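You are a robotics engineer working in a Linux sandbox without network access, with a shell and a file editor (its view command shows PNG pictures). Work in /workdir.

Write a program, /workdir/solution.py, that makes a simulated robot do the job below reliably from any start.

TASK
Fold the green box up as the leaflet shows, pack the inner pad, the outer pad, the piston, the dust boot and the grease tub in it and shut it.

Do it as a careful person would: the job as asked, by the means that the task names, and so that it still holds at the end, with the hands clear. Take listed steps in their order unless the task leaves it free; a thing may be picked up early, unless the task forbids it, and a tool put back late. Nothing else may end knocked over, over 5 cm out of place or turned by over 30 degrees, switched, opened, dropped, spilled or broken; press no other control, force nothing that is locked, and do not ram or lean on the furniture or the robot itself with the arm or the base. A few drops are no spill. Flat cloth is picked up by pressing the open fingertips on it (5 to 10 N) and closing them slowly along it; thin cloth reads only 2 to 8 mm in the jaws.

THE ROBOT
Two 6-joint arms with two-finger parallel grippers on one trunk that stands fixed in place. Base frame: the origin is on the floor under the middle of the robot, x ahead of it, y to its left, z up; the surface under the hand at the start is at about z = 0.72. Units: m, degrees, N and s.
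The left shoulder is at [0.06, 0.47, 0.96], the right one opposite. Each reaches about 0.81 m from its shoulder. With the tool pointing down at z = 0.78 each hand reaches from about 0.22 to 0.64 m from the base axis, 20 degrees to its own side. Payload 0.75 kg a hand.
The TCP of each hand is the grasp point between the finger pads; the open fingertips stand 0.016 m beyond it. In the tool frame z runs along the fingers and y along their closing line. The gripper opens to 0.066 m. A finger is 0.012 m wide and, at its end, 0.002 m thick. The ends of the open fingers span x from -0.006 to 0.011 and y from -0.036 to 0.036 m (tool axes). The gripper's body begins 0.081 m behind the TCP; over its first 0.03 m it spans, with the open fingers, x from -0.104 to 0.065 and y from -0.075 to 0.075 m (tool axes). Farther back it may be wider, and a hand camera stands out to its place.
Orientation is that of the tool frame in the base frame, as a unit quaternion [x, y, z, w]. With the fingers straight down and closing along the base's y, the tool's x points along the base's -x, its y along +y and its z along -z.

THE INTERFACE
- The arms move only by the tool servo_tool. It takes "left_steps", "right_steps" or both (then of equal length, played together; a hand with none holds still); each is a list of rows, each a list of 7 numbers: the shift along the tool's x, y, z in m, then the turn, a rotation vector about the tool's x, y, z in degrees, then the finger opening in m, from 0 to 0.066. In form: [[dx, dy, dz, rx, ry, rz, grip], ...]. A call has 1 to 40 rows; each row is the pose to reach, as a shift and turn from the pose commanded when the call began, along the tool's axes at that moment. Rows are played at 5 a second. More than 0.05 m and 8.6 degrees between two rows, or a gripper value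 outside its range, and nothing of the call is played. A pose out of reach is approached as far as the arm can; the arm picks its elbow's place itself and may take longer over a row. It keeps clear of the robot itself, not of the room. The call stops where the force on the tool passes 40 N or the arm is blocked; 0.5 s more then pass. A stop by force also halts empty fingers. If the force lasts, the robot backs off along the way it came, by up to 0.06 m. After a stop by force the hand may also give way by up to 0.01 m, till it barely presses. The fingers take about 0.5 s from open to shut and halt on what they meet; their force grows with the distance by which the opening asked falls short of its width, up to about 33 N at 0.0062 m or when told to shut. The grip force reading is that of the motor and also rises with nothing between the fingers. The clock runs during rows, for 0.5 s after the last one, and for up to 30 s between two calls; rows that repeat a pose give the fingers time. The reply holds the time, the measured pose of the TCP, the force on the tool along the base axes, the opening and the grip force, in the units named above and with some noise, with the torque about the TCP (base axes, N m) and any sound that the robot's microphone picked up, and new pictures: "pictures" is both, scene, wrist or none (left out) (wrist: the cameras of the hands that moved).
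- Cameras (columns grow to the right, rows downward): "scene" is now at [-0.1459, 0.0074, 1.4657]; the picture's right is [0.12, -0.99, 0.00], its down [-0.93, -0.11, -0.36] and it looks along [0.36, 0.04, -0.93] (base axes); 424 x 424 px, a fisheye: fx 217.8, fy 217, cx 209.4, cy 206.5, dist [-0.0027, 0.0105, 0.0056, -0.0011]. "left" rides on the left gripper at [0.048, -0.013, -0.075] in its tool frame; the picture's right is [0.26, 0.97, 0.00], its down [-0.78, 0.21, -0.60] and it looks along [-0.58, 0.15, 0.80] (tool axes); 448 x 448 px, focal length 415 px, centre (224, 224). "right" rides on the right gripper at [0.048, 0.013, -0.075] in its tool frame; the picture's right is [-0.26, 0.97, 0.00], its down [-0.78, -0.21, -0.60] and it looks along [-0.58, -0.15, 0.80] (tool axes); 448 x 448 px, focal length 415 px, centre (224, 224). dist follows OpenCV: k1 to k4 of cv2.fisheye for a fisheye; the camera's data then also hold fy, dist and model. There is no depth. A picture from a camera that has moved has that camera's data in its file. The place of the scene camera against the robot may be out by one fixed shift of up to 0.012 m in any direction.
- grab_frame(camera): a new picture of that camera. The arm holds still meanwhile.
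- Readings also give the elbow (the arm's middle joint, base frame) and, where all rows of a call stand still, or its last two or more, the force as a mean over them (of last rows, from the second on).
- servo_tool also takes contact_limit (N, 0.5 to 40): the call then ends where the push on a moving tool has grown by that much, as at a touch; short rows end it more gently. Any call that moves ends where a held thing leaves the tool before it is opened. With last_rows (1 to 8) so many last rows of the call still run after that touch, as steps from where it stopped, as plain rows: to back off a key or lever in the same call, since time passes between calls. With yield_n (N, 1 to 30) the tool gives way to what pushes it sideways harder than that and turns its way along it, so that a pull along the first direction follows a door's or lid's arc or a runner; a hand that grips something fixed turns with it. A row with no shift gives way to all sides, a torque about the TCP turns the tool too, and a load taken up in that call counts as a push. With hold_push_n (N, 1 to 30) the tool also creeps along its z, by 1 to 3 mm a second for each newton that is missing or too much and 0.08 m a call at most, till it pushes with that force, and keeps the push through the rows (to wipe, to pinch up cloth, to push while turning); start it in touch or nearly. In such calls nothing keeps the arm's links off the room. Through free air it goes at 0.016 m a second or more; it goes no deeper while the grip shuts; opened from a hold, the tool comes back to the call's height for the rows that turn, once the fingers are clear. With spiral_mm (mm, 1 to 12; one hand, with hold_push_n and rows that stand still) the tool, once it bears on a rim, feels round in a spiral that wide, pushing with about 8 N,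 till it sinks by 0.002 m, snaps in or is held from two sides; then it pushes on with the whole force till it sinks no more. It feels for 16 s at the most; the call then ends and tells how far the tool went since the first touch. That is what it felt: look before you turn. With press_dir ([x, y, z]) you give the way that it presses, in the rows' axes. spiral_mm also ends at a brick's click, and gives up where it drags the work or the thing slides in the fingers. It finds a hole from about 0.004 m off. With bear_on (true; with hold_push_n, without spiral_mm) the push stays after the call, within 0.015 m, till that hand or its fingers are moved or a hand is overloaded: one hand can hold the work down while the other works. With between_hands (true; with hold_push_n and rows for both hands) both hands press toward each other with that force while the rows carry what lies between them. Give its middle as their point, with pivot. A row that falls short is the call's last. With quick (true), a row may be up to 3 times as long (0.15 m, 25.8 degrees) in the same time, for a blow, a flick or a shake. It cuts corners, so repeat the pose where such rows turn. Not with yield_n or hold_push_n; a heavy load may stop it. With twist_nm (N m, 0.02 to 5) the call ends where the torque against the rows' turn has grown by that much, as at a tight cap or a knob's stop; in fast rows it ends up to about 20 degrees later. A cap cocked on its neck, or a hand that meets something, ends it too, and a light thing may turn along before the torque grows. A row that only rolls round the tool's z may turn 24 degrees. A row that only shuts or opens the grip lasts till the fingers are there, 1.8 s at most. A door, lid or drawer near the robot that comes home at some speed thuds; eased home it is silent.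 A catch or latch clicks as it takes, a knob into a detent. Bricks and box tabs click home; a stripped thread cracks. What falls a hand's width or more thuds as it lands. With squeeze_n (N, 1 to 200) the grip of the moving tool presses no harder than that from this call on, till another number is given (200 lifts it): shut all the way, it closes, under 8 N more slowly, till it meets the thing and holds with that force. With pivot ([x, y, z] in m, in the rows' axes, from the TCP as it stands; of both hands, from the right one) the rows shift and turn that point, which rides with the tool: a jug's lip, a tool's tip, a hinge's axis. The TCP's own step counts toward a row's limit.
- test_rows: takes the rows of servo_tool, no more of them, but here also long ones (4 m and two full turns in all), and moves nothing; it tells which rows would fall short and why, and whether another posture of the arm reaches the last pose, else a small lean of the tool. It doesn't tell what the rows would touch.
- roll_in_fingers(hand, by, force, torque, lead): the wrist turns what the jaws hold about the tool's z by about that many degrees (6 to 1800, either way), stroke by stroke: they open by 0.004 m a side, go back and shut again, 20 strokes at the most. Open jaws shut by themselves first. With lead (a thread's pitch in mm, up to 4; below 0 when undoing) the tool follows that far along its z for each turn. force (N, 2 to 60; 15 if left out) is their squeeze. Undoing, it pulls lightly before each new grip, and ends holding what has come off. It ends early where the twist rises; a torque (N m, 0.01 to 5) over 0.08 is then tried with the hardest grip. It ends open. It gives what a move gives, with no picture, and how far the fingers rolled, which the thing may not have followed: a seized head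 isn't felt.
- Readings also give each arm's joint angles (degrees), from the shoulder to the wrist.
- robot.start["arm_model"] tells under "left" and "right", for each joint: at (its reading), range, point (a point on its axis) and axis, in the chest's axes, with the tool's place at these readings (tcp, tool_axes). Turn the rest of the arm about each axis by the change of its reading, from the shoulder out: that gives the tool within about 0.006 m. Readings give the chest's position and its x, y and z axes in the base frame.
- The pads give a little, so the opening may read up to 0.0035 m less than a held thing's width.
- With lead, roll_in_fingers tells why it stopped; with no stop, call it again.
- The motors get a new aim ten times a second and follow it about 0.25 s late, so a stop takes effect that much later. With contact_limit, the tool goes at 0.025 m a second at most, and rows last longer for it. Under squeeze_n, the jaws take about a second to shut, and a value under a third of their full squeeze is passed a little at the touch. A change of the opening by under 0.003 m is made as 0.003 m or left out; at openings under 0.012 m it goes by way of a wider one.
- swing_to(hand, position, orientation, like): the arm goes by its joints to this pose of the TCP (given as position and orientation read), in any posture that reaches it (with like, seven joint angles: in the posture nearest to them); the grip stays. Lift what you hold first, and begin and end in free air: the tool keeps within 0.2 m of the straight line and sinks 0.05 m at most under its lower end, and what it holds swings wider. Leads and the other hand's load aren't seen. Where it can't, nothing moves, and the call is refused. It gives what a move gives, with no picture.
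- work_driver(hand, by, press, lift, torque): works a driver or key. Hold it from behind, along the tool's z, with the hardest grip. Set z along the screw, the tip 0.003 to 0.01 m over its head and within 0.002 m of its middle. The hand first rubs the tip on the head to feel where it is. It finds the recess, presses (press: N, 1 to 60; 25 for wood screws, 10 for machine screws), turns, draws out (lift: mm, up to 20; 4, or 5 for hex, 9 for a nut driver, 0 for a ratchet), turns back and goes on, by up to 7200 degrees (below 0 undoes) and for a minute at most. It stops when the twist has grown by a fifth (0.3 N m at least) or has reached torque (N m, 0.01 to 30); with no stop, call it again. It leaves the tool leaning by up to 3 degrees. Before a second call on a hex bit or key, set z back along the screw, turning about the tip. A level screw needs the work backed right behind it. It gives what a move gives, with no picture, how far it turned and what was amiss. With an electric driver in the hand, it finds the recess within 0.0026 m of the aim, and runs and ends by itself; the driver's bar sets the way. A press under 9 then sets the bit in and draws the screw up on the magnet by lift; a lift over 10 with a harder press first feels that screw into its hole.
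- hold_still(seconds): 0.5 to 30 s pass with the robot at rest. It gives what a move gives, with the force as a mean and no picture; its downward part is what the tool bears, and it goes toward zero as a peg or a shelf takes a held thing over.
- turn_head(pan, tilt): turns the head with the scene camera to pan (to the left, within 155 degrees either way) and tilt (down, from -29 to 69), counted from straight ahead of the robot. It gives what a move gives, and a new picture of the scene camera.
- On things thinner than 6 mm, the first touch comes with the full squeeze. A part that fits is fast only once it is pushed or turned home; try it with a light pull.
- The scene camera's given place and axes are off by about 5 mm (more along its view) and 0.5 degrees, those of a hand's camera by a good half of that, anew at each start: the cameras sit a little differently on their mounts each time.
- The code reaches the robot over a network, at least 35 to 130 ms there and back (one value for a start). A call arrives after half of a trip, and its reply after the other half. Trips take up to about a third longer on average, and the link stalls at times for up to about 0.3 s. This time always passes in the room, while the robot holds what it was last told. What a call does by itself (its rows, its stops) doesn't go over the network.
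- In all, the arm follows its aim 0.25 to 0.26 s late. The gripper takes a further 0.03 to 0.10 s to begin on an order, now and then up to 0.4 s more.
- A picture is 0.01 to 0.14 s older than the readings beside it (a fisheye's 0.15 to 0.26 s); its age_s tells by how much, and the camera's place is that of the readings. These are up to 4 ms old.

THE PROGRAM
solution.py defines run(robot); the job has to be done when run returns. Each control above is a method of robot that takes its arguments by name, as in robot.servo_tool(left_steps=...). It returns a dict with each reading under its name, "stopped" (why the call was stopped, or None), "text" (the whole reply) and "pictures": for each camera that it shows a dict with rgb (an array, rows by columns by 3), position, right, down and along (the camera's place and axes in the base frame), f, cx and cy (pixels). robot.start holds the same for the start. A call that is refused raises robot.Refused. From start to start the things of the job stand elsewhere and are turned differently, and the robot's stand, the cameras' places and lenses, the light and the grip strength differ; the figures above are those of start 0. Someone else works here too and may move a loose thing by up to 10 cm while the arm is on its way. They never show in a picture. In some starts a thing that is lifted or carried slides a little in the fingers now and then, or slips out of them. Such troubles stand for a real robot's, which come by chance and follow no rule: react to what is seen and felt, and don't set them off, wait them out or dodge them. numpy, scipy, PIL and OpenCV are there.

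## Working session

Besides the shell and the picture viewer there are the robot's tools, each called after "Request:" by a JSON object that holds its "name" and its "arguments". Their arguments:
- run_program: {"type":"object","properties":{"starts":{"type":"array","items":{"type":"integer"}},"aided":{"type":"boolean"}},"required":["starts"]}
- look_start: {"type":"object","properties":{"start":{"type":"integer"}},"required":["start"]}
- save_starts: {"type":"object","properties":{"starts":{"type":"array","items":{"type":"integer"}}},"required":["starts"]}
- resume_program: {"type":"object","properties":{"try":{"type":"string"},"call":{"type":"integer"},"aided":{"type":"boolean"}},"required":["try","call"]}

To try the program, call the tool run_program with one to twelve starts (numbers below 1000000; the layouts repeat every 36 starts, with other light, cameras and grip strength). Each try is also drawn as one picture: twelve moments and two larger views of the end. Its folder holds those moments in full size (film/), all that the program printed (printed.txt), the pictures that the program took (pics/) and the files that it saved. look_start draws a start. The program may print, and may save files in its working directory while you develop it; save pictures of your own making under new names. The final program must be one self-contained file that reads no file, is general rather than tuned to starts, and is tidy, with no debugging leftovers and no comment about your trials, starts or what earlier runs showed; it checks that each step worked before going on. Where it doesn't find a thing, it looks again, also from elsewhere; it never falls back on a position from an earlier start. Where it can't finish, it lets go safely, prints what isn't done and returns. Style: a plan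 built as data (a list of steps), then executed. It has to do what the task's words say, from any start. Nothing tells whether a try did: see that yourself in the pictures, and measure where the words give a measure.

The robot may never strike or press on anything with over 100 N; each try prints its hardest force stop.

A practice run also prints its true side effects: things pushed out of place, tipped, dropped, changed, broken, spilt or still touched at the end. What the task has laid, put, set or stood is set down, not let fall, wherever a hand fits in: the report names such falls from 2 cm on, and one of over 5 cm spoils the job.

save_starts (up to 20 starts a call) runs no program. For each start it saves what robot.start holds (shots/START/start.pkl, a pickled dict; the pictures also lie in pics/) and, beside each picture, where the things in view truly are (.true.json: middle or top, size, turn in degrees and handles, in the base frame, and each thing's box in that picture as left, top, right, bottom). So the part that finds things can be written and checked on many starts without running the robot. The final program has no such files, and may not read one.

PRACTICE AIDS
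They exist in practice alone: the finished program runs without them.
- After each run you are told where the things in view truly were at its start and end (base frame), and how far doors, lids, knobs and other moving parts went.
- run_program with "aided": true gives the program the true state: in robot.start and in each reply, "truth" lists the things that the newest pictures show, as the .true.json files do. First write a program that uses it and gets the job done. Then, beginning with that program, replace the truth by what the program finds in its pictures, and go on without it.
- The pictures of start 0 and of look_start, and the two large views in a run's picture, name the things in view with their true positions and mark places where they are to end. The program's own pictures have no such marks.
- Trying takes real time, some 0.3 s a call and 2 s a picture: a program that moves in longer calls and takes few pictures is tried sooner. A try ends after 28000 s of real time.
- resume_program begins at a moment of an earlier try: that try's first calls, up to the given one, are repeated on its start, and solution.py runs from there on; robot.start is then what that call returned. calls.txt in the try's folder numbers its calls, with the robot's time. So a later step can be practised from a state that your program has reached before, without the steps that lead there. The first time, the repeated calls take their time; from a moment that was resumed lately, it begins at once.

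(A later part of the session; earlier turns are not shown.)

```bash
cd /workdir && cat src/a_head.py src/c_model.py src/f_rig.py
```

```text
import numpy as np
import cv2
from scipy.spatial.transform import Rotation

HANDS = ('left', 'right')
OTHER = {'left': 'right', 'right': 'left'}
EX, EY, EZ = np.eye(3)


# ---------------------------------------------------------------- rigid motions

def vec(*v):
    return np.array(v, float)


def unit(v):
    return np.asarray(v, float) / np.linalg.norm(v)


def turn(axis, degrees):
    """The rotation matrix about a unit axis."""
    return cv2.Rodrigues(np.asarray(axis, float) * np.radians(degrees))[0]


def rotvec(R):
    """The rotation vector of a matrix, in radians."""
    return Rotation.from_matrix(R).as_rotvec()


def frame(R=np.eye(3), p=(0, 0, 0)):
    T = np.eye(4)
    T[:3, :3], T[:3, 3] = R, p
    return T


def inv(T):
    return frame(T[:3, :3].T, -T[:3, :3].T @ T[:3, 3])


def apply(T, points):
    return np.asarray(points, float) @ T[:3, :3].T + T[:3, 3]


def hinge(axis, point, degrees):
    """The motion that turns about a line."""
    R = turn(axis, degrees)
    return frame(R, point - R @ point)


def blend(A, B, s):
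    """The pose a share s of the way from A to B."""
    w = rotvec(A[:3, :3].T @ B[:3, :3])
    return frame(A[:3, :3] @ cv2.Rodrigues(w * s)[0], A[:3, 3] + s * (B[:3, 3] - A[:3, 3]))


def wrap(degrees):
    return (degrees + 180) % 360 - 180


# ---------------------------------------------------------------- the box's geometry
# Box axes: origin under the middle of the floor, X along the front wall, Y toward the lid, Z up.

CARD = .003


def _both(half):
    return half + [(-x, y) for x, y in half[::-1]]


def _panels():
    """name: (parent, hinge point, hinge axis, outline), all in the flat blank, from millimetres."""
    table = {
        'floor': (None, (0, 0), EX, _both([(101.5, -76.5), (101.5, 76.5)])),
        'front': ('floor', (0, -76.5), -EX, _both([(101.5, -124.7), (101.5, -76.5)])),
        'top': ('front', (0, -124.7), -EX, _both([(98.5, -131.5), (98.5, -124.7)])),
        'inner': ('top', (0, -131.5), -EX, _both([(38.5, -176.3), (40, -179.3), (71.5, -179.3), (73.5, -176.3), (94.7, -176.3), (98.7, -131.5)])),
        'back': ('floor', (0, 76.5), EX, _both([(101.5, 76.5), (101.5, 124.7)])),
        'lid': ('back', (0, 124.7), EX, _both([(97.5, 124.7), (97.5, 267.8)])),
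        'flap': ('lid', (0, 267.8), EX, _both([(91.8, 267.8), (81, 307.2)])),
    }
    for s, tag in ((-1, 'L'), (1, 'R')):
        def put(name, parent, point, axis, outline):
            table[name + tag] = (parent, (s * point[0], point[1]), axis, [(s * x, y) for x, y in outline][::s])
        put('side', 'floor', (101.5, 0), -s * EY, [(101.5, -73.3), (149.2, -73.3), (149.2, 73.3), (101.5, 73.3)])
        put('fear', 'side' + tag, (126, -73.3), -EX, [(104.3, -132.4), (137, -132.4), (147.2, -113), (147.2, -73.3), (104.3, -73.3)])
        put('bear', 'side' + tag, (126, 73.3), EX, [(104.3, 73.3), (147.2, 73.3), (147.2, 108), (137, 128.3), (104.3, 128.3)])
        put('wing', 'lid', (97.2, 196), -s * EY, [(97.2, 130.5), (103, 131.8), (110, 135.1), (117, 142), (125, 152.9), (137, 173.3), (137, 246), (97.2, 260.1)])
    return {name: (parent, vec(*point, 1.5) / 1000, axis, np.array(outline, float) / 1000)
            for name, (parent, point, axis, outline) in table.items()}


PANELS = _panels()
FOLDS = [name for name in PANELS if name != 'floor']
SLOTS = [np.array([(s * x, y) for x, y in ((37.6, -71.8), (74, -71.8), (74, -67.4), (37.6, -67.4))][::s]) / 1000 for s in (-1, 1)]


def panel_frames(angles):
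    """Where each panel's flat coordinates go in box axes, at these fold angles (degrees)."""
    F = {'floor': np.eye(4)}
    for name in FOLDS:
        parent, point, axis, _ = PANELS[name]
        a = angles.get(name, 0.)
        F[name] = F[parent] @ hinge(axis, point, a) if a else F[parent]
    return F


# ---------------------------------------------------------------- the robot

TABLE = .72
STIFFNESS = vec(200, 280, 380, 40, 100, 20)
FRICTION = vec(.15, 1.1, .45, .3, .35, .25)
SAG = vec(0, 2.7, .7, 0, 0, 0)


class Trouble(Exception):
    """A step did not work."""


class Arm:
    """What is known of one arm: its readings, its last command, and how both differ from the truth."""

    def __init__(self, hand):
        self.hand = hand
        self.errors = np.zeros(15)
        self.mount = CAMERA[hand]
        self.lead = np.array([-FRICTION, FRICTION])
        self.way = np.zeros(6)
        self.q = self.goal = self.command = self.read = self.grip = self.width = None

    def true_pose(self, q, errors=None):
        e = self.errors if errors is None else errors
        return frame(p=e[6:9]) @ links(self.hand, q + np.degrees(e[:6]))[0] @ nudge(e[9:])

    def joints(self, T, like=None):
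        """The joint readings at which the tool truly has the pose T."""
        e = self.errors
        q = joints_for(self.hand, frame(p=-e[6:9]) @ T @ inv(nudge(e[9:])), like)
        return None if q is None else q - np.degrees(e[:6])

    @property
    def pose(self):
        return self.true_pose(self.q)

    @property
    def aim(self):
        return self.true_pose(self.goal)

    def push(self, q, force):
        """How far the joints must be told to go on for the fingertips to push with this force."""
        J = jacobian(self.hand, q)
        lever = links(self.hand, q)[0][:3, :3] @ TIP
        return np.degrees(J.T @ np.r_[force, np.cross(lever, force)] / STIFFNESS)

    def ahead(self, q):
        """The lead that the joints need against their sag, and against their friction the way that they go now."""
        T, points, axes = links(self.hand, q)
        sag = SAG * (np.cross(apply(T, (0, 0, -.1)) - points, EZ) * axes).sum(1)
        return sag + self.lead.mean(0) + self.way * (self.lead[1] - self.lead[0]) / 2


class Rig:
    """Moves the tools along true paths, and takes pictures."""

    def __init__(self, robot):
        self.robot = robot
        self.arm = {h: Arm(h) for h in HANDS}
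        self.scene_error = np.eye(4)
        self.log = []
        self.take(robot.start)
        for arm in self.arm.values():
            arm.command, arm.goal, arm.grip = arm.read, arm.q, arm.width

    def take(self, reply):
        self.reply = reply
        for h, arm in self.arm.items():
            q = np.delete(reply[h + '_joint angles'], 2)
            arm.read = frame(Rotation.from_quat(reply[h + '_orientation']).as_matrix(), reply[h + '_position'])
            J = jacobian(h, q)[:3]
            miss = arm.read[:3, 3] - links(h, q)[0][:3, 3]
            arm.q = q + np.degrees(J.T @ np.linalg.solve(J @ J.T + .05 * np.eye(3), miss))
            arm.width, arm.force = reply[h + '_gripper_width'], np.array(reply[h + '_contact_force'])
        self.log.append(dict(reply={k: v for k, v in reply.items() if k != 'pictures'}, n=self.robot.n, state=pickle.dumps(getattr(self, 'state', None)), scene_error=self.scene_error, arms={h: pickle.loads(pickle.dumps(vars(a))) for h, a in self.arm.items()}))  # DEV

    def swing(self, hand, T):
        arm = self.arm[hand]
        q = joints_for(hand, T)
        self.take(self.robot.swing_to(hand=hand, position=T[:3, 3].tolist(), orientation=Rotation.from_matrix(T[:3, :3]).as_quat().tolist(),
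                                      like=np.insert(q, 2, 0).tolist()))
        arm.way, arm.command, arm.goal = np.zeros(6), T, q

    def send(self, tracks, **options):
        """Plays commanded poses with openings, a list for each hand."""
        length = max(map(len, tracks.values()))
        tracks = {h: track + track[-1:] * (length - len(track)) for h, track in tracks.items()}
        done = 0
        while done < length:
            count = min(40, length - done)
            for h, track in tracks.items():
                for k in range(1, count):
                    if np.linalg.norm(rotvec(self.arm[h].command[:3, :3].T @ track[done + k][0][:3, :3])) > np.radians(100):
                        count = min(count, k)
            steps = {}
            for h, track in tracks.items():
                moves = [(inv(self.arm[h].command) @ T, grip) for T, grip in track[done:done + count]]
                steps[h + '_steps'] = [[*D[:3, 3].tolist(), *np.degrees(rotvec(D[:3, :3])).tolist(), float(grip)] for D, grip in moves]
                self.arm[h].command, self.arm[h].grip = track[done + count - 1]
            self.take(self.robot.servo_tool(**steps, **options))
            done += count
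            if self.reply['stopped'] or any('out of reach' in key for key in self.reply):
                print('stopped:', self.reply['stopped'], [v for k, v in self.reply.items() if 'out of reach' in k])  # DEV
                for h in tracks:
                    arm = self.arm[h]
                    arm.command, arm.goal, arm.way = arm.read, arm.q, np.zeros(6)
                return False
        return True

    def track(self, hand, joints, grip=None, force=None, after=()):
        """The commands that take the joints through these readings, after some that are still to be sent."""
        arm = self.arm[hand]
        grips = np.broadcast_to(arm.grip if grip is None else grip, len(joints))
        forces = np.broadcast_to(np.zeros(3) if force is None else force, (len(joints), 3))
        rows, last, held = [], after[-1][0] if after else arm.command, arm.goal.copy()
        for q, grip, force in zip(joints, grips, forces):
            moved = np.abs(q - held) > .12
            arm.way, held = np.where(moved, np.sign(q - held), arm.way), np.where(moved, q, held)
            T = links(hand, q + arm.ahead(q) + arm.push(q, force))[0]
            D = inv(last) @ T
            n = int(max(np.linalg.norm(D[:3, 3]) / .049, np.degrees(np.linalg.norm(rotvec(D[:3, :3]))) / 8.5)) + 1
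            rows += [(blend(last, T, k / n), grip) for k in range(1, n + 1)]
            last = T
        arm.goal = joints[-1]
        return rows

    def line(self, hand, poses, step=.025):
        """Joint readings along straight lines through these true poses."""
        arm = self.arm[hand]
        A, joints = arm.aim, [arm.goal]
        for B in poses:
            n = int(max(np.linalg.norm(B[:3, 3] - A[:3, 3]) / step, np.degrees(np.linalg.norm(rotvec(A[:3, :3].T @ B[:3, :3]))) / min(6.5, step * 500))) + 1
            for k in range(1, n + 1):
                joints.append(arm.joints(blend(A, B, k / n), joints[-1]))
                if slack(joints[-1]) < -1:
                    raise Trouble(f'the {hand} hand cannot reach {B[:3, 3].round(3)}')
            A = B
        return joints[1:]

    def sweep(self, hand, q):
        """Joint readings along a straight line in the joints."""
        start = self.arm[hand].goal
        poses = [links(hand, start + (q - start) * s)[0] for s in np.linspace(0, 1, 13)]
        cost = max(max(np.linalg.norm(B[:3, 3] - A[:3, 3]) / .04, np.degrees(np.linalg.norm(rotvec(A[:3, :3].T @ B[:3, :3]))) / 7.5)
                   for A, B in zip(poses, poses[1:]))
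        n = int(12 * cost) + 1
        return [start + (q - start) * k / n for k in range(1, n + 1)]

    def move(self, hand, poses, step=.025, grip=None, force=None, **options):
        poses = poses if isinstance(poses, list) else [poses]
        return self.send({hand: self.track(hand, self.line(hand, poses, step), grip, force)}, **options)

    def follow(self, hand, stroke, **options):
        """Goes through the points of a stroke; the opening changes in steps that the fingers can make."""
        arm, rows = self.arm[hand], []
        before = given = arm.grip
        for way in stroke:
            joints, grips = self.line(hand, [way.pose], way.step), []
            for grip in np.linspace(before, way.grip, len(joints) + 1)[1:]:
                if abs(grip - given) >= .003 or grip == way.grip in (0, WIDE):
                    given = grip
                grips.append(given)
            rows += self.track(hand, joints, grips, way.force, rows)
            rows += rows[-1:] * way.wait
            before = way.grip
        return self.send({hand: rows}, **options)

    def settle(self, hand, within=.0012, tries=3):
        """In free air: brings the joints to their goal, and learns their friction on the way."""
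        arm = self.arm[hand]
        for _ in range(tries):
            miss = arm.goal - arm.q
            if np.linalg.norm(apply(arm.aim, TIP) - apply(arm.pose, TIP)) < within:
                break
            for j in np.flatnonzero(np.abs(miss) > .1):
                if arm.way[j]:
                    arm.lead[int(arm.way[j] > 0), j] += .5 * miss[j]
                arm.way[j] = np.sign(miss[j])
            self.send({hand: self.track(hand, [arm.goal])})

    def look(self, camera):
        """A new picture, with the camera where it truly is."""
        reply = self.robot.grab_frame(camera=camera)
        view = View(reply['pictures'][camera])
        if camera == 'scene':
            view.pose = view.pose @ self.scene_error
        else:
            arm = self.arm[camera]
            view.hand, view.q = camera, arm.q
            view.pose = arm.pose @ arm.mount
            view.hidden = finger_mask(view, arm.mount, arm.width)
        self.log.append(dict(snap=camera, pic=reply['pictures'][camera], truth=reply.get('truth'), pose=view.pose, hidden=np.packbits(view.hidden > 0), q=getattr(view, 'q', None)))  # DEV
        return view


def tool_pose(tip, z, y, finger=0, width=0.):
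    """The tool's pose with a fingertip (the one at +y or -y; 0 for the middle) at tip, its z as given and its y as near to y as may be."""
    z = unit(z)
    y = unit(np.asarray(y, float) - z * np.dot(y, z))
    R = np.array([np.cross(y, z), y, z]).T
    return frame(R, tip - R @ (TIP + EY * finger * width / 2))


PARK = {h: tool_pose((.33, .47 * SIDE[h], 1.03), -EZ, EY) for h in HANDS}


def calibrate(rig, views, scene, pose):
    """Finds the errors of both arms' readings, and of the scene camera's place, from pictures of the flat blank. Gives the blank's pose."""
    for h, arm in rig.arm.items():
        arm.mount = find_mount(h, [v for v in views if v.hand == h])
    spread = np.r_[np.tile(np.r_[np.radians([.8, 1, 1, 2.5, 2, 2.5]), [.004] * 3, [.004] * 3, [.006] * 3], 2), .02, .02, .05]

    def unpack(x):
        return {'left': x[:15], 'right': x[15:30]}, frame(turn(EZ, yaw_of(pose) + np.degrees(x[32])), pose[:3, 3] + (x[30], x[31], 0))

    x, seen = np.zeros(33), []
    for rough in (True, False):
        errors, box = unpack(x)
        seen = []
        for view in views:
            arm = rig.arm[view.hand]
            view.pose, view.hidden = arm.true_pose(view.q, errors[view.hand]) @ arm.mount, finger_mask(view, arm.mount, WIDE)
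            guess = find_blank(view, TABLE, box, .07)[0] if rough else box
            fit = Fit([view], guess, box_spread=(1e-5, .01), camera_spread=(.02, 4.), reaches=(24, 16, 12, 8, 5, 3, 3) if rough else (8, 5, 3, 3))
            if fit.count > 60 and fit.share > .6:
                spread_of_view = np.linalg.inv(fit.information[6:, 6:] + np.eye(6)) + np.diag([.0005 ** 2] * 3 + [.0015 ** 2] * 3)
                seen.append((view, inv(fit.cameras[0]) @ fit.pose, np.linalg.cholesky(np.linalg.inv(spread_of_view)).T))

        def misses(x):
            errors, box = unpack(x)
            out = [x / spread]
            for view, box_in_camera, weight in seen:
                arm = rig.arm[view.hand]
                D = box_in_camera @ inv(box) @ arm.true_pose(view.q, errors[view.hand]) @ arm.mount
                out.append(weight @ np.r_[D[:3, 3], cv2.Rodrigues(D[:3, :3])[0][:, 0]])
            return np.concatenate(out)

        for scale in (100, 10, 3, 3):
            r = misses(x)
            J = np.array([(misses(x + 1e-6 * e) - r) / 1e-6 for e in np.eye(33)]).T
            w = np.r_[np.ones(33), np.repeat(1 / (1 + (r[33:].reshape(-1, 6) ** 2).mean(1) / scale ** 2), 6)]
            x = x - np.linalg.solve(J.T @ (J * w[:, None]), J.T @ (w * r))
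    errors, box = unpack(x)
    for h, arm in rig.arm.items():
        arm.errors = errors[h]
    print('calibration', [v.hand[0] for v, _, _ in seen], np.sqrt((r[33:].reshape(-1, 6) ** 2).mean(1)).round(1))  # DEV
    scene.pose = scene.pose @ inv(rig.scene_error)
    given = scene.pose
    scene.pose = box @ inv(pose) @ given
    fit = Fit([scene], box, box_spread=(1e-5, .01), camera_spread=(.01, .7))
    rig.scene_error = inv(given) @ fit.cameras[0]
    scene.pose = fit.cameras[0]
    return box, {h: sum(v.hand == h for v, _, _ in seen) for h in HANDS}
```

```bash
cd /workdir && cat src/g_room.py src/k_shift.py src/m_crease.py
```

```text
# ---------------------------------------------------------------- keeping clear

def _hand_balls():
    """Balls that cover a hand, in its tool axes: x, y, z, radius, and the finger that each rides on."""
    balls = [(x, y, -85, 15, 0) for x in (-10, 10) for y in range(-63, 64, 21)]
    balls += [(x, y, -79, 16, 0) for x in (33, 52) for y in (-18, 0, 18)]
    balls += [(x, 0, -114, 26, 0) for x in (-82, -56, -30)]
    balls += [(0, 0, z, 42, 0) for z in (-128, -163, -200)]
    for s in (-1, 1):
        for up in (2, 8, 15, 23, 33, 45, 60):
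            radius = 1.5 + .18 * up
            balls += [(x, s * (1 + .26 * up), 16 - up, radius, s) for x in (-2.5 - .36 * up + radius, 3, 8.2 + .3 * up - radius)]
    balls = np.array(balls, float)
    return balls[:, :3] / 1000, balls[:, 3] / 1000, balls[:, 4]


BALL_POINT, BALL_RADIUS, BALL_FINGER = _hand_balls()
ARM_SHARES = np.linspace(.12, 1, 8)[:, None]
RADII = np.r_[BALL_RADIUS, np.full(len(ARM_SHARES), .036)]
ON_FINGER = np.r_[BALL_FINGER != 0, np.zeros(len(ARM_SHARES), bool)]


def arm_balls(arm, q, width):
    """The middles of the balls that cover a hand and its forearm."""
    _, points, _ = links(arm.hand, q)
    hand = apply(arm.true_pose(q), BALL_POINT + np.outer(BALL_FINGER, EY) * width / 2)
    return np.vstack([hand, points[3] + (points[2] - points[3]) * ARM_SHARES])


def block(pose, low, high):
    """A solid between two corners, in the axes of a pose."""
    low, high = np.asarray(low, float), np.asarray(high, float)
    return inv(pose @ frame(p=(low + high) / 2)), (high - low) / 2


def distances(points, solids):
    """How far each point lies outside of the nearest solid."""
    if not solids:
        return np.full(len(points), 1.)
    T, half = (np.array(column) for column in zip(*solids))
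    d = np.abs(points @ T[:, :3, :3].transpose(0, 2, 1) + T[:, None, :3, 3]) - half[:, None]
    return (np.linalg.norm(np.maximum(d, 0), axis=2) + np.minimum(d.max(2), 0)).min(0)


DECK = block(np.eye(4), (-.5, -.8, TABLE + .02), (.183, .8, .836))
BENCH = block(np.eye(4), (0, -1, 0), (1.2, 1, TABLE))


class Way:
    """A point of a stroke: the tool's pose, the opening asked, the push, the length of a row on the way there,
    the opening expected, and how many rows it stays."""

    def __init__(self, pose, grip, force=(0, 0, 0), step=.025, width=None, wait=0):
        self.pose, self.grip, self.force, self.step, self.wait = pose, grip, np.asarray(force, float), step, wait
        self.width = grip if width is None else width


def raised(pose, height):
    return frame(p=EZ * height) @ pose


class Room:
    """What stands on the bench, and the motions that keep clear of it."""

    def __init__(self, rig):
        self.rig = rig
        self.box, self.angles = None, {}
        self.things = {}
        self.load = {h: np.zeros((0, 4)) for h in HANDS}

    def panels(self, but=(), above=0.):
        frames = panel_frames(self.angles)
        return [block(self.box @ frames[name], (*outline.min(0), 0), (*outline.max(0), CARD))
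                for name, (_, _, _, outline) in PANELS.items()
                if name not in but and self.box is not None and (outline @ frames[name][2, :2]).max() + frames[name][2, 3] > above - CARD]

    def gauge(self, hand, touch=None):
        """A function that tells how clear a posture is. The fingers may meet the bench and what touch names."""
        arm, other = (self.rig.arm[h] for h in (hand, OTHER[hand]))
        others = arm_balls(other, other.q, other.width)
        fixed = [DECK] + [solid for name, solid in self.things.items() if name not in (touch or ())]
        for_body = [BENCH] + self.panels()
        for_fingers = for_body if touch is None else self.panels(touch, .008)
        load = self.load[hand]

        def clearance(q, width):
            balls = arm_balls(arm, q, width)
            gaps = np.minimum(distances(balls, fixed), (np.linalg.norm(balls[:, None] - others, axis=2) - RADII).min(1) - .004) - RADII
            body = distances(balls[~ON_FINGER], for_body) - RADII[~ON_FINGER]
            fingers = distances(balls[ON_FINGER], for_fingers) - RADII[ON_FINGER]
            least = min(gaps.min(), body.min(), fingers.min())
            if len(load):
                least = min(least, (distances(apply(arm.true_pose(q), load[:, :3]), fixed + for_fingers) - load[:, 3]).min())
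            return least
        return clearance

    def choose(self, hand, options, touch=(), room=.012):
        """The best of some strokes, each given with a cost of its own, as (cost, stroke); the stroke is None if none will do."""
        arm, clearance = self.rig.arm[hand], self.gauge(hand, touch)
        best = (np.inf, None)
        for cost, stroke in sorted(options, key=lambda option: option[0]):
            if cost >= best[0]:
                break
            joints, free = [None], np.inf
            for way in stroke:
                joints.append(arm.joints(way.pose, joints[-1]))
                free = min(free, slack(joints[-1]))
                if free < 3.5 or joints[-1][4] * joints[1][4] < 0:
                    break
            else:
                cost += 3 * max(0, 1 - free / 14) + abs(joints[1][5] - arm.goal[5]) / 1500
                gap = min(clearance(q, way.width) for q, way in zip(joints[1:], stroke)) if cost < best[0] else 0
                cost += 5 * max(0, 1 - gap / room)
                if gap > .001 and cost < best[0]:
                    best = (cost, stroke)
                    self.note = f'cost {cost:.2f} slack {free:.0f} gap {gap * 1000:.0f} q {joints[1].round()}'  # DEV
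        return best

    def best(self, hand, options, touch, what):
        stroke = self.choose(hand, options, touch)[1]
        if stroke is None:
            raise Trouble(f'the {hand} hand cannot get at the {what}')
        print(what, hand, stroke[0].pose[:3, 2].round(2), self.note)  # DEV
        return stroke

    def travel(self, hand, goal, grip=None):
        """Takes a hand through free air to a pose."""
        arm, clearance = self.rig.arm[hand], self.gauge(hand)
        grip = arm.grip if grip is None else grip
        width = max(grip, arm.width)
        start, end, park = arm.goal, arm.joints(goal), arm.joints(PARK[hand])
        ends = [clearance(q, width) for q in (start, end)]

        def lifted(q, height):
            pose = arm.true_pose(q)
            return arm.joints(frame(p=(0, SIDE[hand] * height[1], height[0])) @ pose, q)

        def worst(route):
            legs = [a + (b - a) * s for a, b in zip(route, route[1:]) for s in np.linspace(0, 1, 3 + int(np.abs(b - a).max() / 5))]
            return min(clearance(q, width) for q in legs)

        heights = ((.04, 0), (.06, .05), (.1, .02), (.1, .1), (.16, .08), (.14, .18))
        routes = [[start, end]] + [[start, lifted(start, h), lifted(end, h), end] for h in heights]
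        routes += [[start, lifted(start, h), np.r_[park[:5], (start[5] + end[5]) / 2], lifted(end, h), end] for h in heights]
        best = (-np.inf, None)
        for route in routes:
            if all(q is not None for q in route) and min(map(slack, route[1:])) > 1:
                best = max(best, (worst(route), route), key=lambda pair: pair[0])
                if best[0] > min(.02, min(ends) - .001):
                    break
        if best[0] < min(.003, min(ends) - .002):
            raise Trouble(f'the {hand} hand finds no free way')
        rows = []
        for q in best[1][1:]:
            rows += self.rig.track(hand, self.rig.sweep(hand, q), grip, after=rows)
        if not self.rig.send({hand: rows}):
            raise Trouble(f'the {hand} hand was stopped on its way')

    def park(self, hand):
        self.travel(hand, PARK[hand])
# ---------------------------------------------------------------- holding and shifting the box with shut fingertips

def leaning(hand, point, leans=(0, 12, 22, 32), rolls=range(0, 360, 45), away=None):
    """Ways to point the tool down at a point, leaning toward its shoulder or another way, as (cost, z, y)."""
    away = unit((SHOULDER[hand] - point) * (1, 1, 0)) if away is None else away
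    for lean in leans:
        R = turn(np.cross(EZ, away), lean)
        for roll in rolls:
            yield lean / 30, R @ -EZ, R @ turn(EZ, roll) @ away


def shift_blank(room, goal, press=9.):
    """Slides the blank to a pose, with a fingertip of each hand on it."""
    rig, start = room.rig, room.box
    spots = {'left': [(x, y) for y in (.17, .1, .04) for x in (0, .075, -.075)], 'right': [(x, y) for y in (-.15, -.1, -.04) for x in (0, .075, -.075)]}
    strokes, chosen = {}, {}
    for hand in HANDS:
        options = []
        for k, spot in enumerate(spots[hand]):
            points = [apply(T, (*spot, CARD)) for T in (start, blend(start, goal, .5), goal)]
            for cost, z, y in leaning(hand, points[1]):
                stroke = [Way(tool_pose(p, z, y), 0.) for p in (points[0] + EZ * .06, *points, points[2] + EZ * .06)]
                options.append((cost + .4 * (k // 3) + abs(spot[0]) * 3, stroke))
        stroke = room.choose(hand, options, NAMES)[1]
        if stroke is None:
            raise Trouble(f'the {hand} hand cannot reach the blank')
        print(hand, apply(inv(start) @ stroke[1].pose, TIP).round(3), stroke[1].pose[:3, 2].round(2), room.note)  # DEV
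        room.travel(hand, stroke[0].pose, 0.)
        strokes[hand] = stroke
    spots = {h: apply(inv(start) @ s[1].pose, TIP) for h, s in strokes.items()}
    count = int(max(np.linalg.norm(apply(goal, p) - apply(start, p)) for p in spots.values()) / .01) + 2
    tracks = {}
    for hand, spot in spots.items():
        arm, R = rig.arm[hand], strokes[hand][0].pose[:3, :3]
        drag = .6 * press * unit(apply(goal, spot) - apply(start, spot) + 1e-6)
        rows = [(0, height, 0, 0) for height in (.04, .02, .01, .005, 0)] + [(0, 0, 1, 0)] * 2
        rows += [(s, 0, 1, 1) for s in np.linspace(0, 1, count)] + [(1, 0, 1, 1), (1, 0, 1, 0), (1, 0, .4, 0), (1, .01, 0, 0), (1, .035, 0, 0), (1, .06, 0, 0)]
        joints = [arm.goal]
        for s, height, _, _ in rows:
            joints.append(arm.joints(frame(R, apply(blend(start, goal, s), spot) + EZ * height - R @ TIP), joints[-1]))
        tracks[hand] = rig.track(hand, joints[1:], 0., [drag * along - EZ * press * down for _, _, down, along in rows])
    rig.send(tracks)
    room.box = goal


def finger_end(depth):
    """The corners of the last stretch of the finger at +y, from its tip."""
    return np.array([(x, y, -up) for up in (0, depth) for x in (-.0049 - .364 * up, .0046 + .25 * up) for y in (.1 * up, .002 + .425 * up)])


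def hold(room, hand, panel, spots, away, force=17., backing=False, lean=24):
    """Presses a flat panel down at one of some spots, with the tool leaning away from the other hand's work.
    With backing, the spot is the foot of a side wall, and the fingers stand where they keep that wall from leaning in."""
    options, away = [], room.box[:3, :3] @ unit(away)
    for k, spot in enumerate(spots):
        point = apply(room.box, (*spot, CARD))
        for cost, z, y in leaning(hand, point, (lean, lean + 7, lean - 7), range(0, 360, 90 if backing else 45), away):
            down = tool_pose(point, z, y)
            if backing:
                outward = np.sign(spot[0]) * room.box[:3, 0]
                shut = np.vstack([finger_end(.046 / -z[2]) * (1, s, 1) for s in (1, -1)])
                down = frame(p=-outward * (shut @ down[:3, :3].T @ outward).max()) @ down
            options.append((.3 * k + abs(cost - lean / 30) + .6 * abs(np.dot(down[:3, 0], away)),
                            [Way(raised(down, .07), 0.), Way(raised(down, .012), 0.), Way(down, 0., step=.004), Way(down, 0., -EZ * force, wait=1)]))
    stroke = room.best(hand, options, (panel, 'sideL', 'sideR') if backing else (panel,), panel)
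    room.travel(hand, stroke[0].pose, 0.)
    room.rig.follow(hand, stroke[1:])


def let_go(room, hand):
    arm = room.rig.arm[hand]
    room.rig.follow(hand, [Way(arm.aim, arm.grip), Way(raised(arm.aim, .01), arm.grip, step=.006), Way(raised(arm.aim, .07), arm.grip)])


def drag(room, hand, goal, spots=((0, 0),), force=14.):
    """Slides the box without turning it, by a fingertip on its floor."""
    way, options = (goal - room.box[:3, 3]) * (1, 1, 0), []
    for k, spot in enumerate(spots):
        point = apply(room.box, (*spot, CARD))
        for cost, z, y in leaning(hand, point):
            down, there = (tool_pose(p, z, y) for p in (point, point + way))
            options.append((.3 * k + cost, [Way(raised(down, .08), 0.), Way(raised(down, .012), 0.), Way(down, 0., step=.004), Way(down, 0., -EZ * force, wait=1),
                                            Way(there, 0., force * (.6 * unit(way) - EZ), .01, wait=1), Way(there, 0., -force * EZ, wait=1)]))
    stroke = room.best(hand, options, NAMES, 'floor')
    room.travel(hand, stroke[0].pose, 0.)
    room.rig.follow(hand, stroke[1:])
    room.box = frame(p=way) @ room.box
    let_go(room, hand)
# ---------------------------------------------------------------- creasing a panel while the other hand holds its neighbour flat
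# A crease's axes: origin on the table under the hinge, x toward the panel that stays flat, z up.
# A flat panel is first pinched up by its edge; once it keeps a small angle, the outer finger takes it over.

LEANS = (0, -8, 8, -16, 16, -24, 24, -32, 32)
SPRING = .032


def set_of(bend):
    """The angle that a crease keeps after it was bent this far."""
    return max(0., .56 * (bend - 14.5))


def moment(hinge_length, kept, bend):
    """The moment that holds a crease at an angle."""
    return SPRING * hinge_length * max(0., bend - max(kept, set_of(bend)))


def crease_axes(name, along):
    """A crease's axes in the flat blank, at a distance along its hinge."""
    _, point, axis, _ = PANELS[name]
    return frame(np.array([np.cross(axis, EZ), axis, EZ]).T, point * (1, 1, 0) + axis * along)


def face_point(radius, angle):
    """A point of a folded panel's outer face, in its crease's axes."""
    c, s = np.cos(np.radians(angle)), np.sin(np.radians(angle))
    return vec(-radius * c - CARD / 2 * s, 0, CARD / 2 + radius * s - CARD / 2 * c)


def jaw_pose(crease, point, tilt, width, lean, side, finger):
    """The tool's pose with its inner (1) or outer (-1) fingertip at a point. It tilts inward about the hinge, and leans along it."""
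    z = turn(EY, tilt) @ turn(EX, lean) @ -EZ
    lowest = .0047 * abs(np.sin(np.radians(lean)))
    return crease @ tool_pose(point + turn(EY, tilt) @ EZ * lowest, z, side * turn(EY, tilt) @ EX, side * finger, width)


def lift_stroke(crease, length, start, goal, lean, side):
    """The inner fingertip presses the flat neighbour, the outer one squeezes the edge, and the hand tilts about the first."""
    inner = vec(WIDE - .0045 + face_point(length, start)[0], 0, CARD)
    press, push = crease[:3, :3] @ (0, 0, -15), crease[:3, :3] @ (4, 0, -14)

    def reach(bend):
        x, _, z = face_point(length, bend) - inner
        return np.degrees(np.arctan2(z, -x)), np.hypot(x, z)

    def at(height, tilt, width):
        return jaw_pose(crease, inner + EZ * height, tilt, width, lean, side, 1)

    above, near, down = (at(height, -3.2, WIDE) for height in (.065, .01, 0))
    path = [(reach(bend)[0] - reach(start)[0] - 3.2, reach(bend)[1]) for bend in np.linspace(start, goal, 8)]
    over = [Way(at(0, tilt, width), width - .011, push, .02, width) for tilt, width in path]
    over[0].wait = 2
    free = at(0, path[-1][0], WIDE)
    return [Way(above, WIDE), Way(near, WIDE), Way(down, WIDE, step=.004), Way(down, WIDE, press, wait=1), *over,
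            Way(free, WIDE, press / 2, wait=1), Way(raised(free, .015), WIDE), Way(above, WIDE)]


def arc_stroke(crease, length, hinge_length, start, goal, tilt, lean, side):
    """The outer finger takes the panel's edge along its arc, and lets it come back."""
    up = turn(EY, tilt) @ EZ
    first = min(.012, face_point(length, start)[2] - .004)

    def at(bend, gap=0., height=0.):
        overlap = np.interp(bend, (50, 90), (first, .012))
        by_edge = face_point(length, bend) + overlap * (turn(EY, tilt) @ (.1, 0, -1))
        by_tip = face_point(length - overlap, bend)
        point = by_edge + (by_tip - by_edge) * np.interp(bend - tilt, (80, 95), (0, 1))
        return jaw_pose(crease, point + (-gap, 0, height), tilt, WIDE, lean, side, -1)

    def push(bend, kept):
        normal = turn(EY, bend) @ EZ
        size = moment(hinge_length, kept, bend) / (length - .012 * (bend > 90))
        return crease[:3, :3] @ (normal * size + EX * np.interp(bend, (50, 90), (3, 0)) + normal * np.interp(bend, (130, 170), (0, 3)))

    stroke = [Way(at(start, .008, .06), WIDE), Way(at(start, .008), WIDE, step=.012)]
    stroke += [Way(at(bend), WIDE, push(bend, start), .012) for bend in np.linspace(start, goal, int((goal - start) / 8) + 2)]
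    stroke[-1].wait = 2
    rest = max(set_of(goal), start)
    stroke += [Way(at(bend), WIDE, push(bend, rest), .015) for bend in np.arange(goal - 15, rest, -15)]
    return stroke + [Way(at(rest, .008), WIDE), Way(at(rest, .008, .05), WIDE)]


def lift_edge(room, hand, name, length, alongs, goal=45.):
    """Pinches a flat panel up by its edge."""
    rig, start = room.rig, room.angles.get(name, 0.)
    options = [(abs(lean) / 8 + .2 * k, lift_stroke(room.box @ crease_axes(name, along), length, start, goal, lean, side))
               for k, along in enumerate(alongs) for lean in LEANS[:7] for side in (1, -1)]
    stroke = room.best(hand, options, (name, PANELS[name][0]), name)
    room.travel(hand, stroke[0].pose, WIDE)
    rig.follow(hand, stroke[:2])
    rig.settle(hand)
    done = rig.follow(hand, stroke[2:9], squeeze_n=10) and rig.follow(hand, stroke[9:-3], squeeze_n=6.5)
    sync(rig, room, 'lifted', hand)  # DEV
    rig.follow(hand, stroke[-3:] if done else [Way(rig.arm[hand].aim, WIDE, wait=1), Way(raised(rig.arm[hand].aim, .06), WIDE)], squeeze_n=200)
    room.angles[name] = max(start, set_of(goal))


def take_over(room, hand, name, length, hinge_length, alongs, goal):
    """Bends a panel whose edge is off the table to an angle."""
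    start = room.angles[name]
    options = [(abs(lean) / 20 + .2 * k + abs(tilt + 3) / 12, arc_stroke(room.box @ crease_axes(name, along), length, hinge_length, start, goal, tilt, lean, side))
               for k, along in enumerate(alongs) for tilt in (-3, 0) for lean in LEANS for side in (1, -1)]
    stroke = room.best(hand, options, (name, PANELS[name][0]), name)
    room.travel(hand, stroke[0].pose, WIDE)
    k = [w.wait for w in stroke].index(2) + 1  # DEV
    for a, b in ((0, 11), (11, k - 3), (k - 3, k), (k, 99)): room.rig.follow(hand, stroke[a:b]); sync(room.rig, room, 'arc', hand)  # DEV
    room.angles[name] = max(start, set_of(goal))
```

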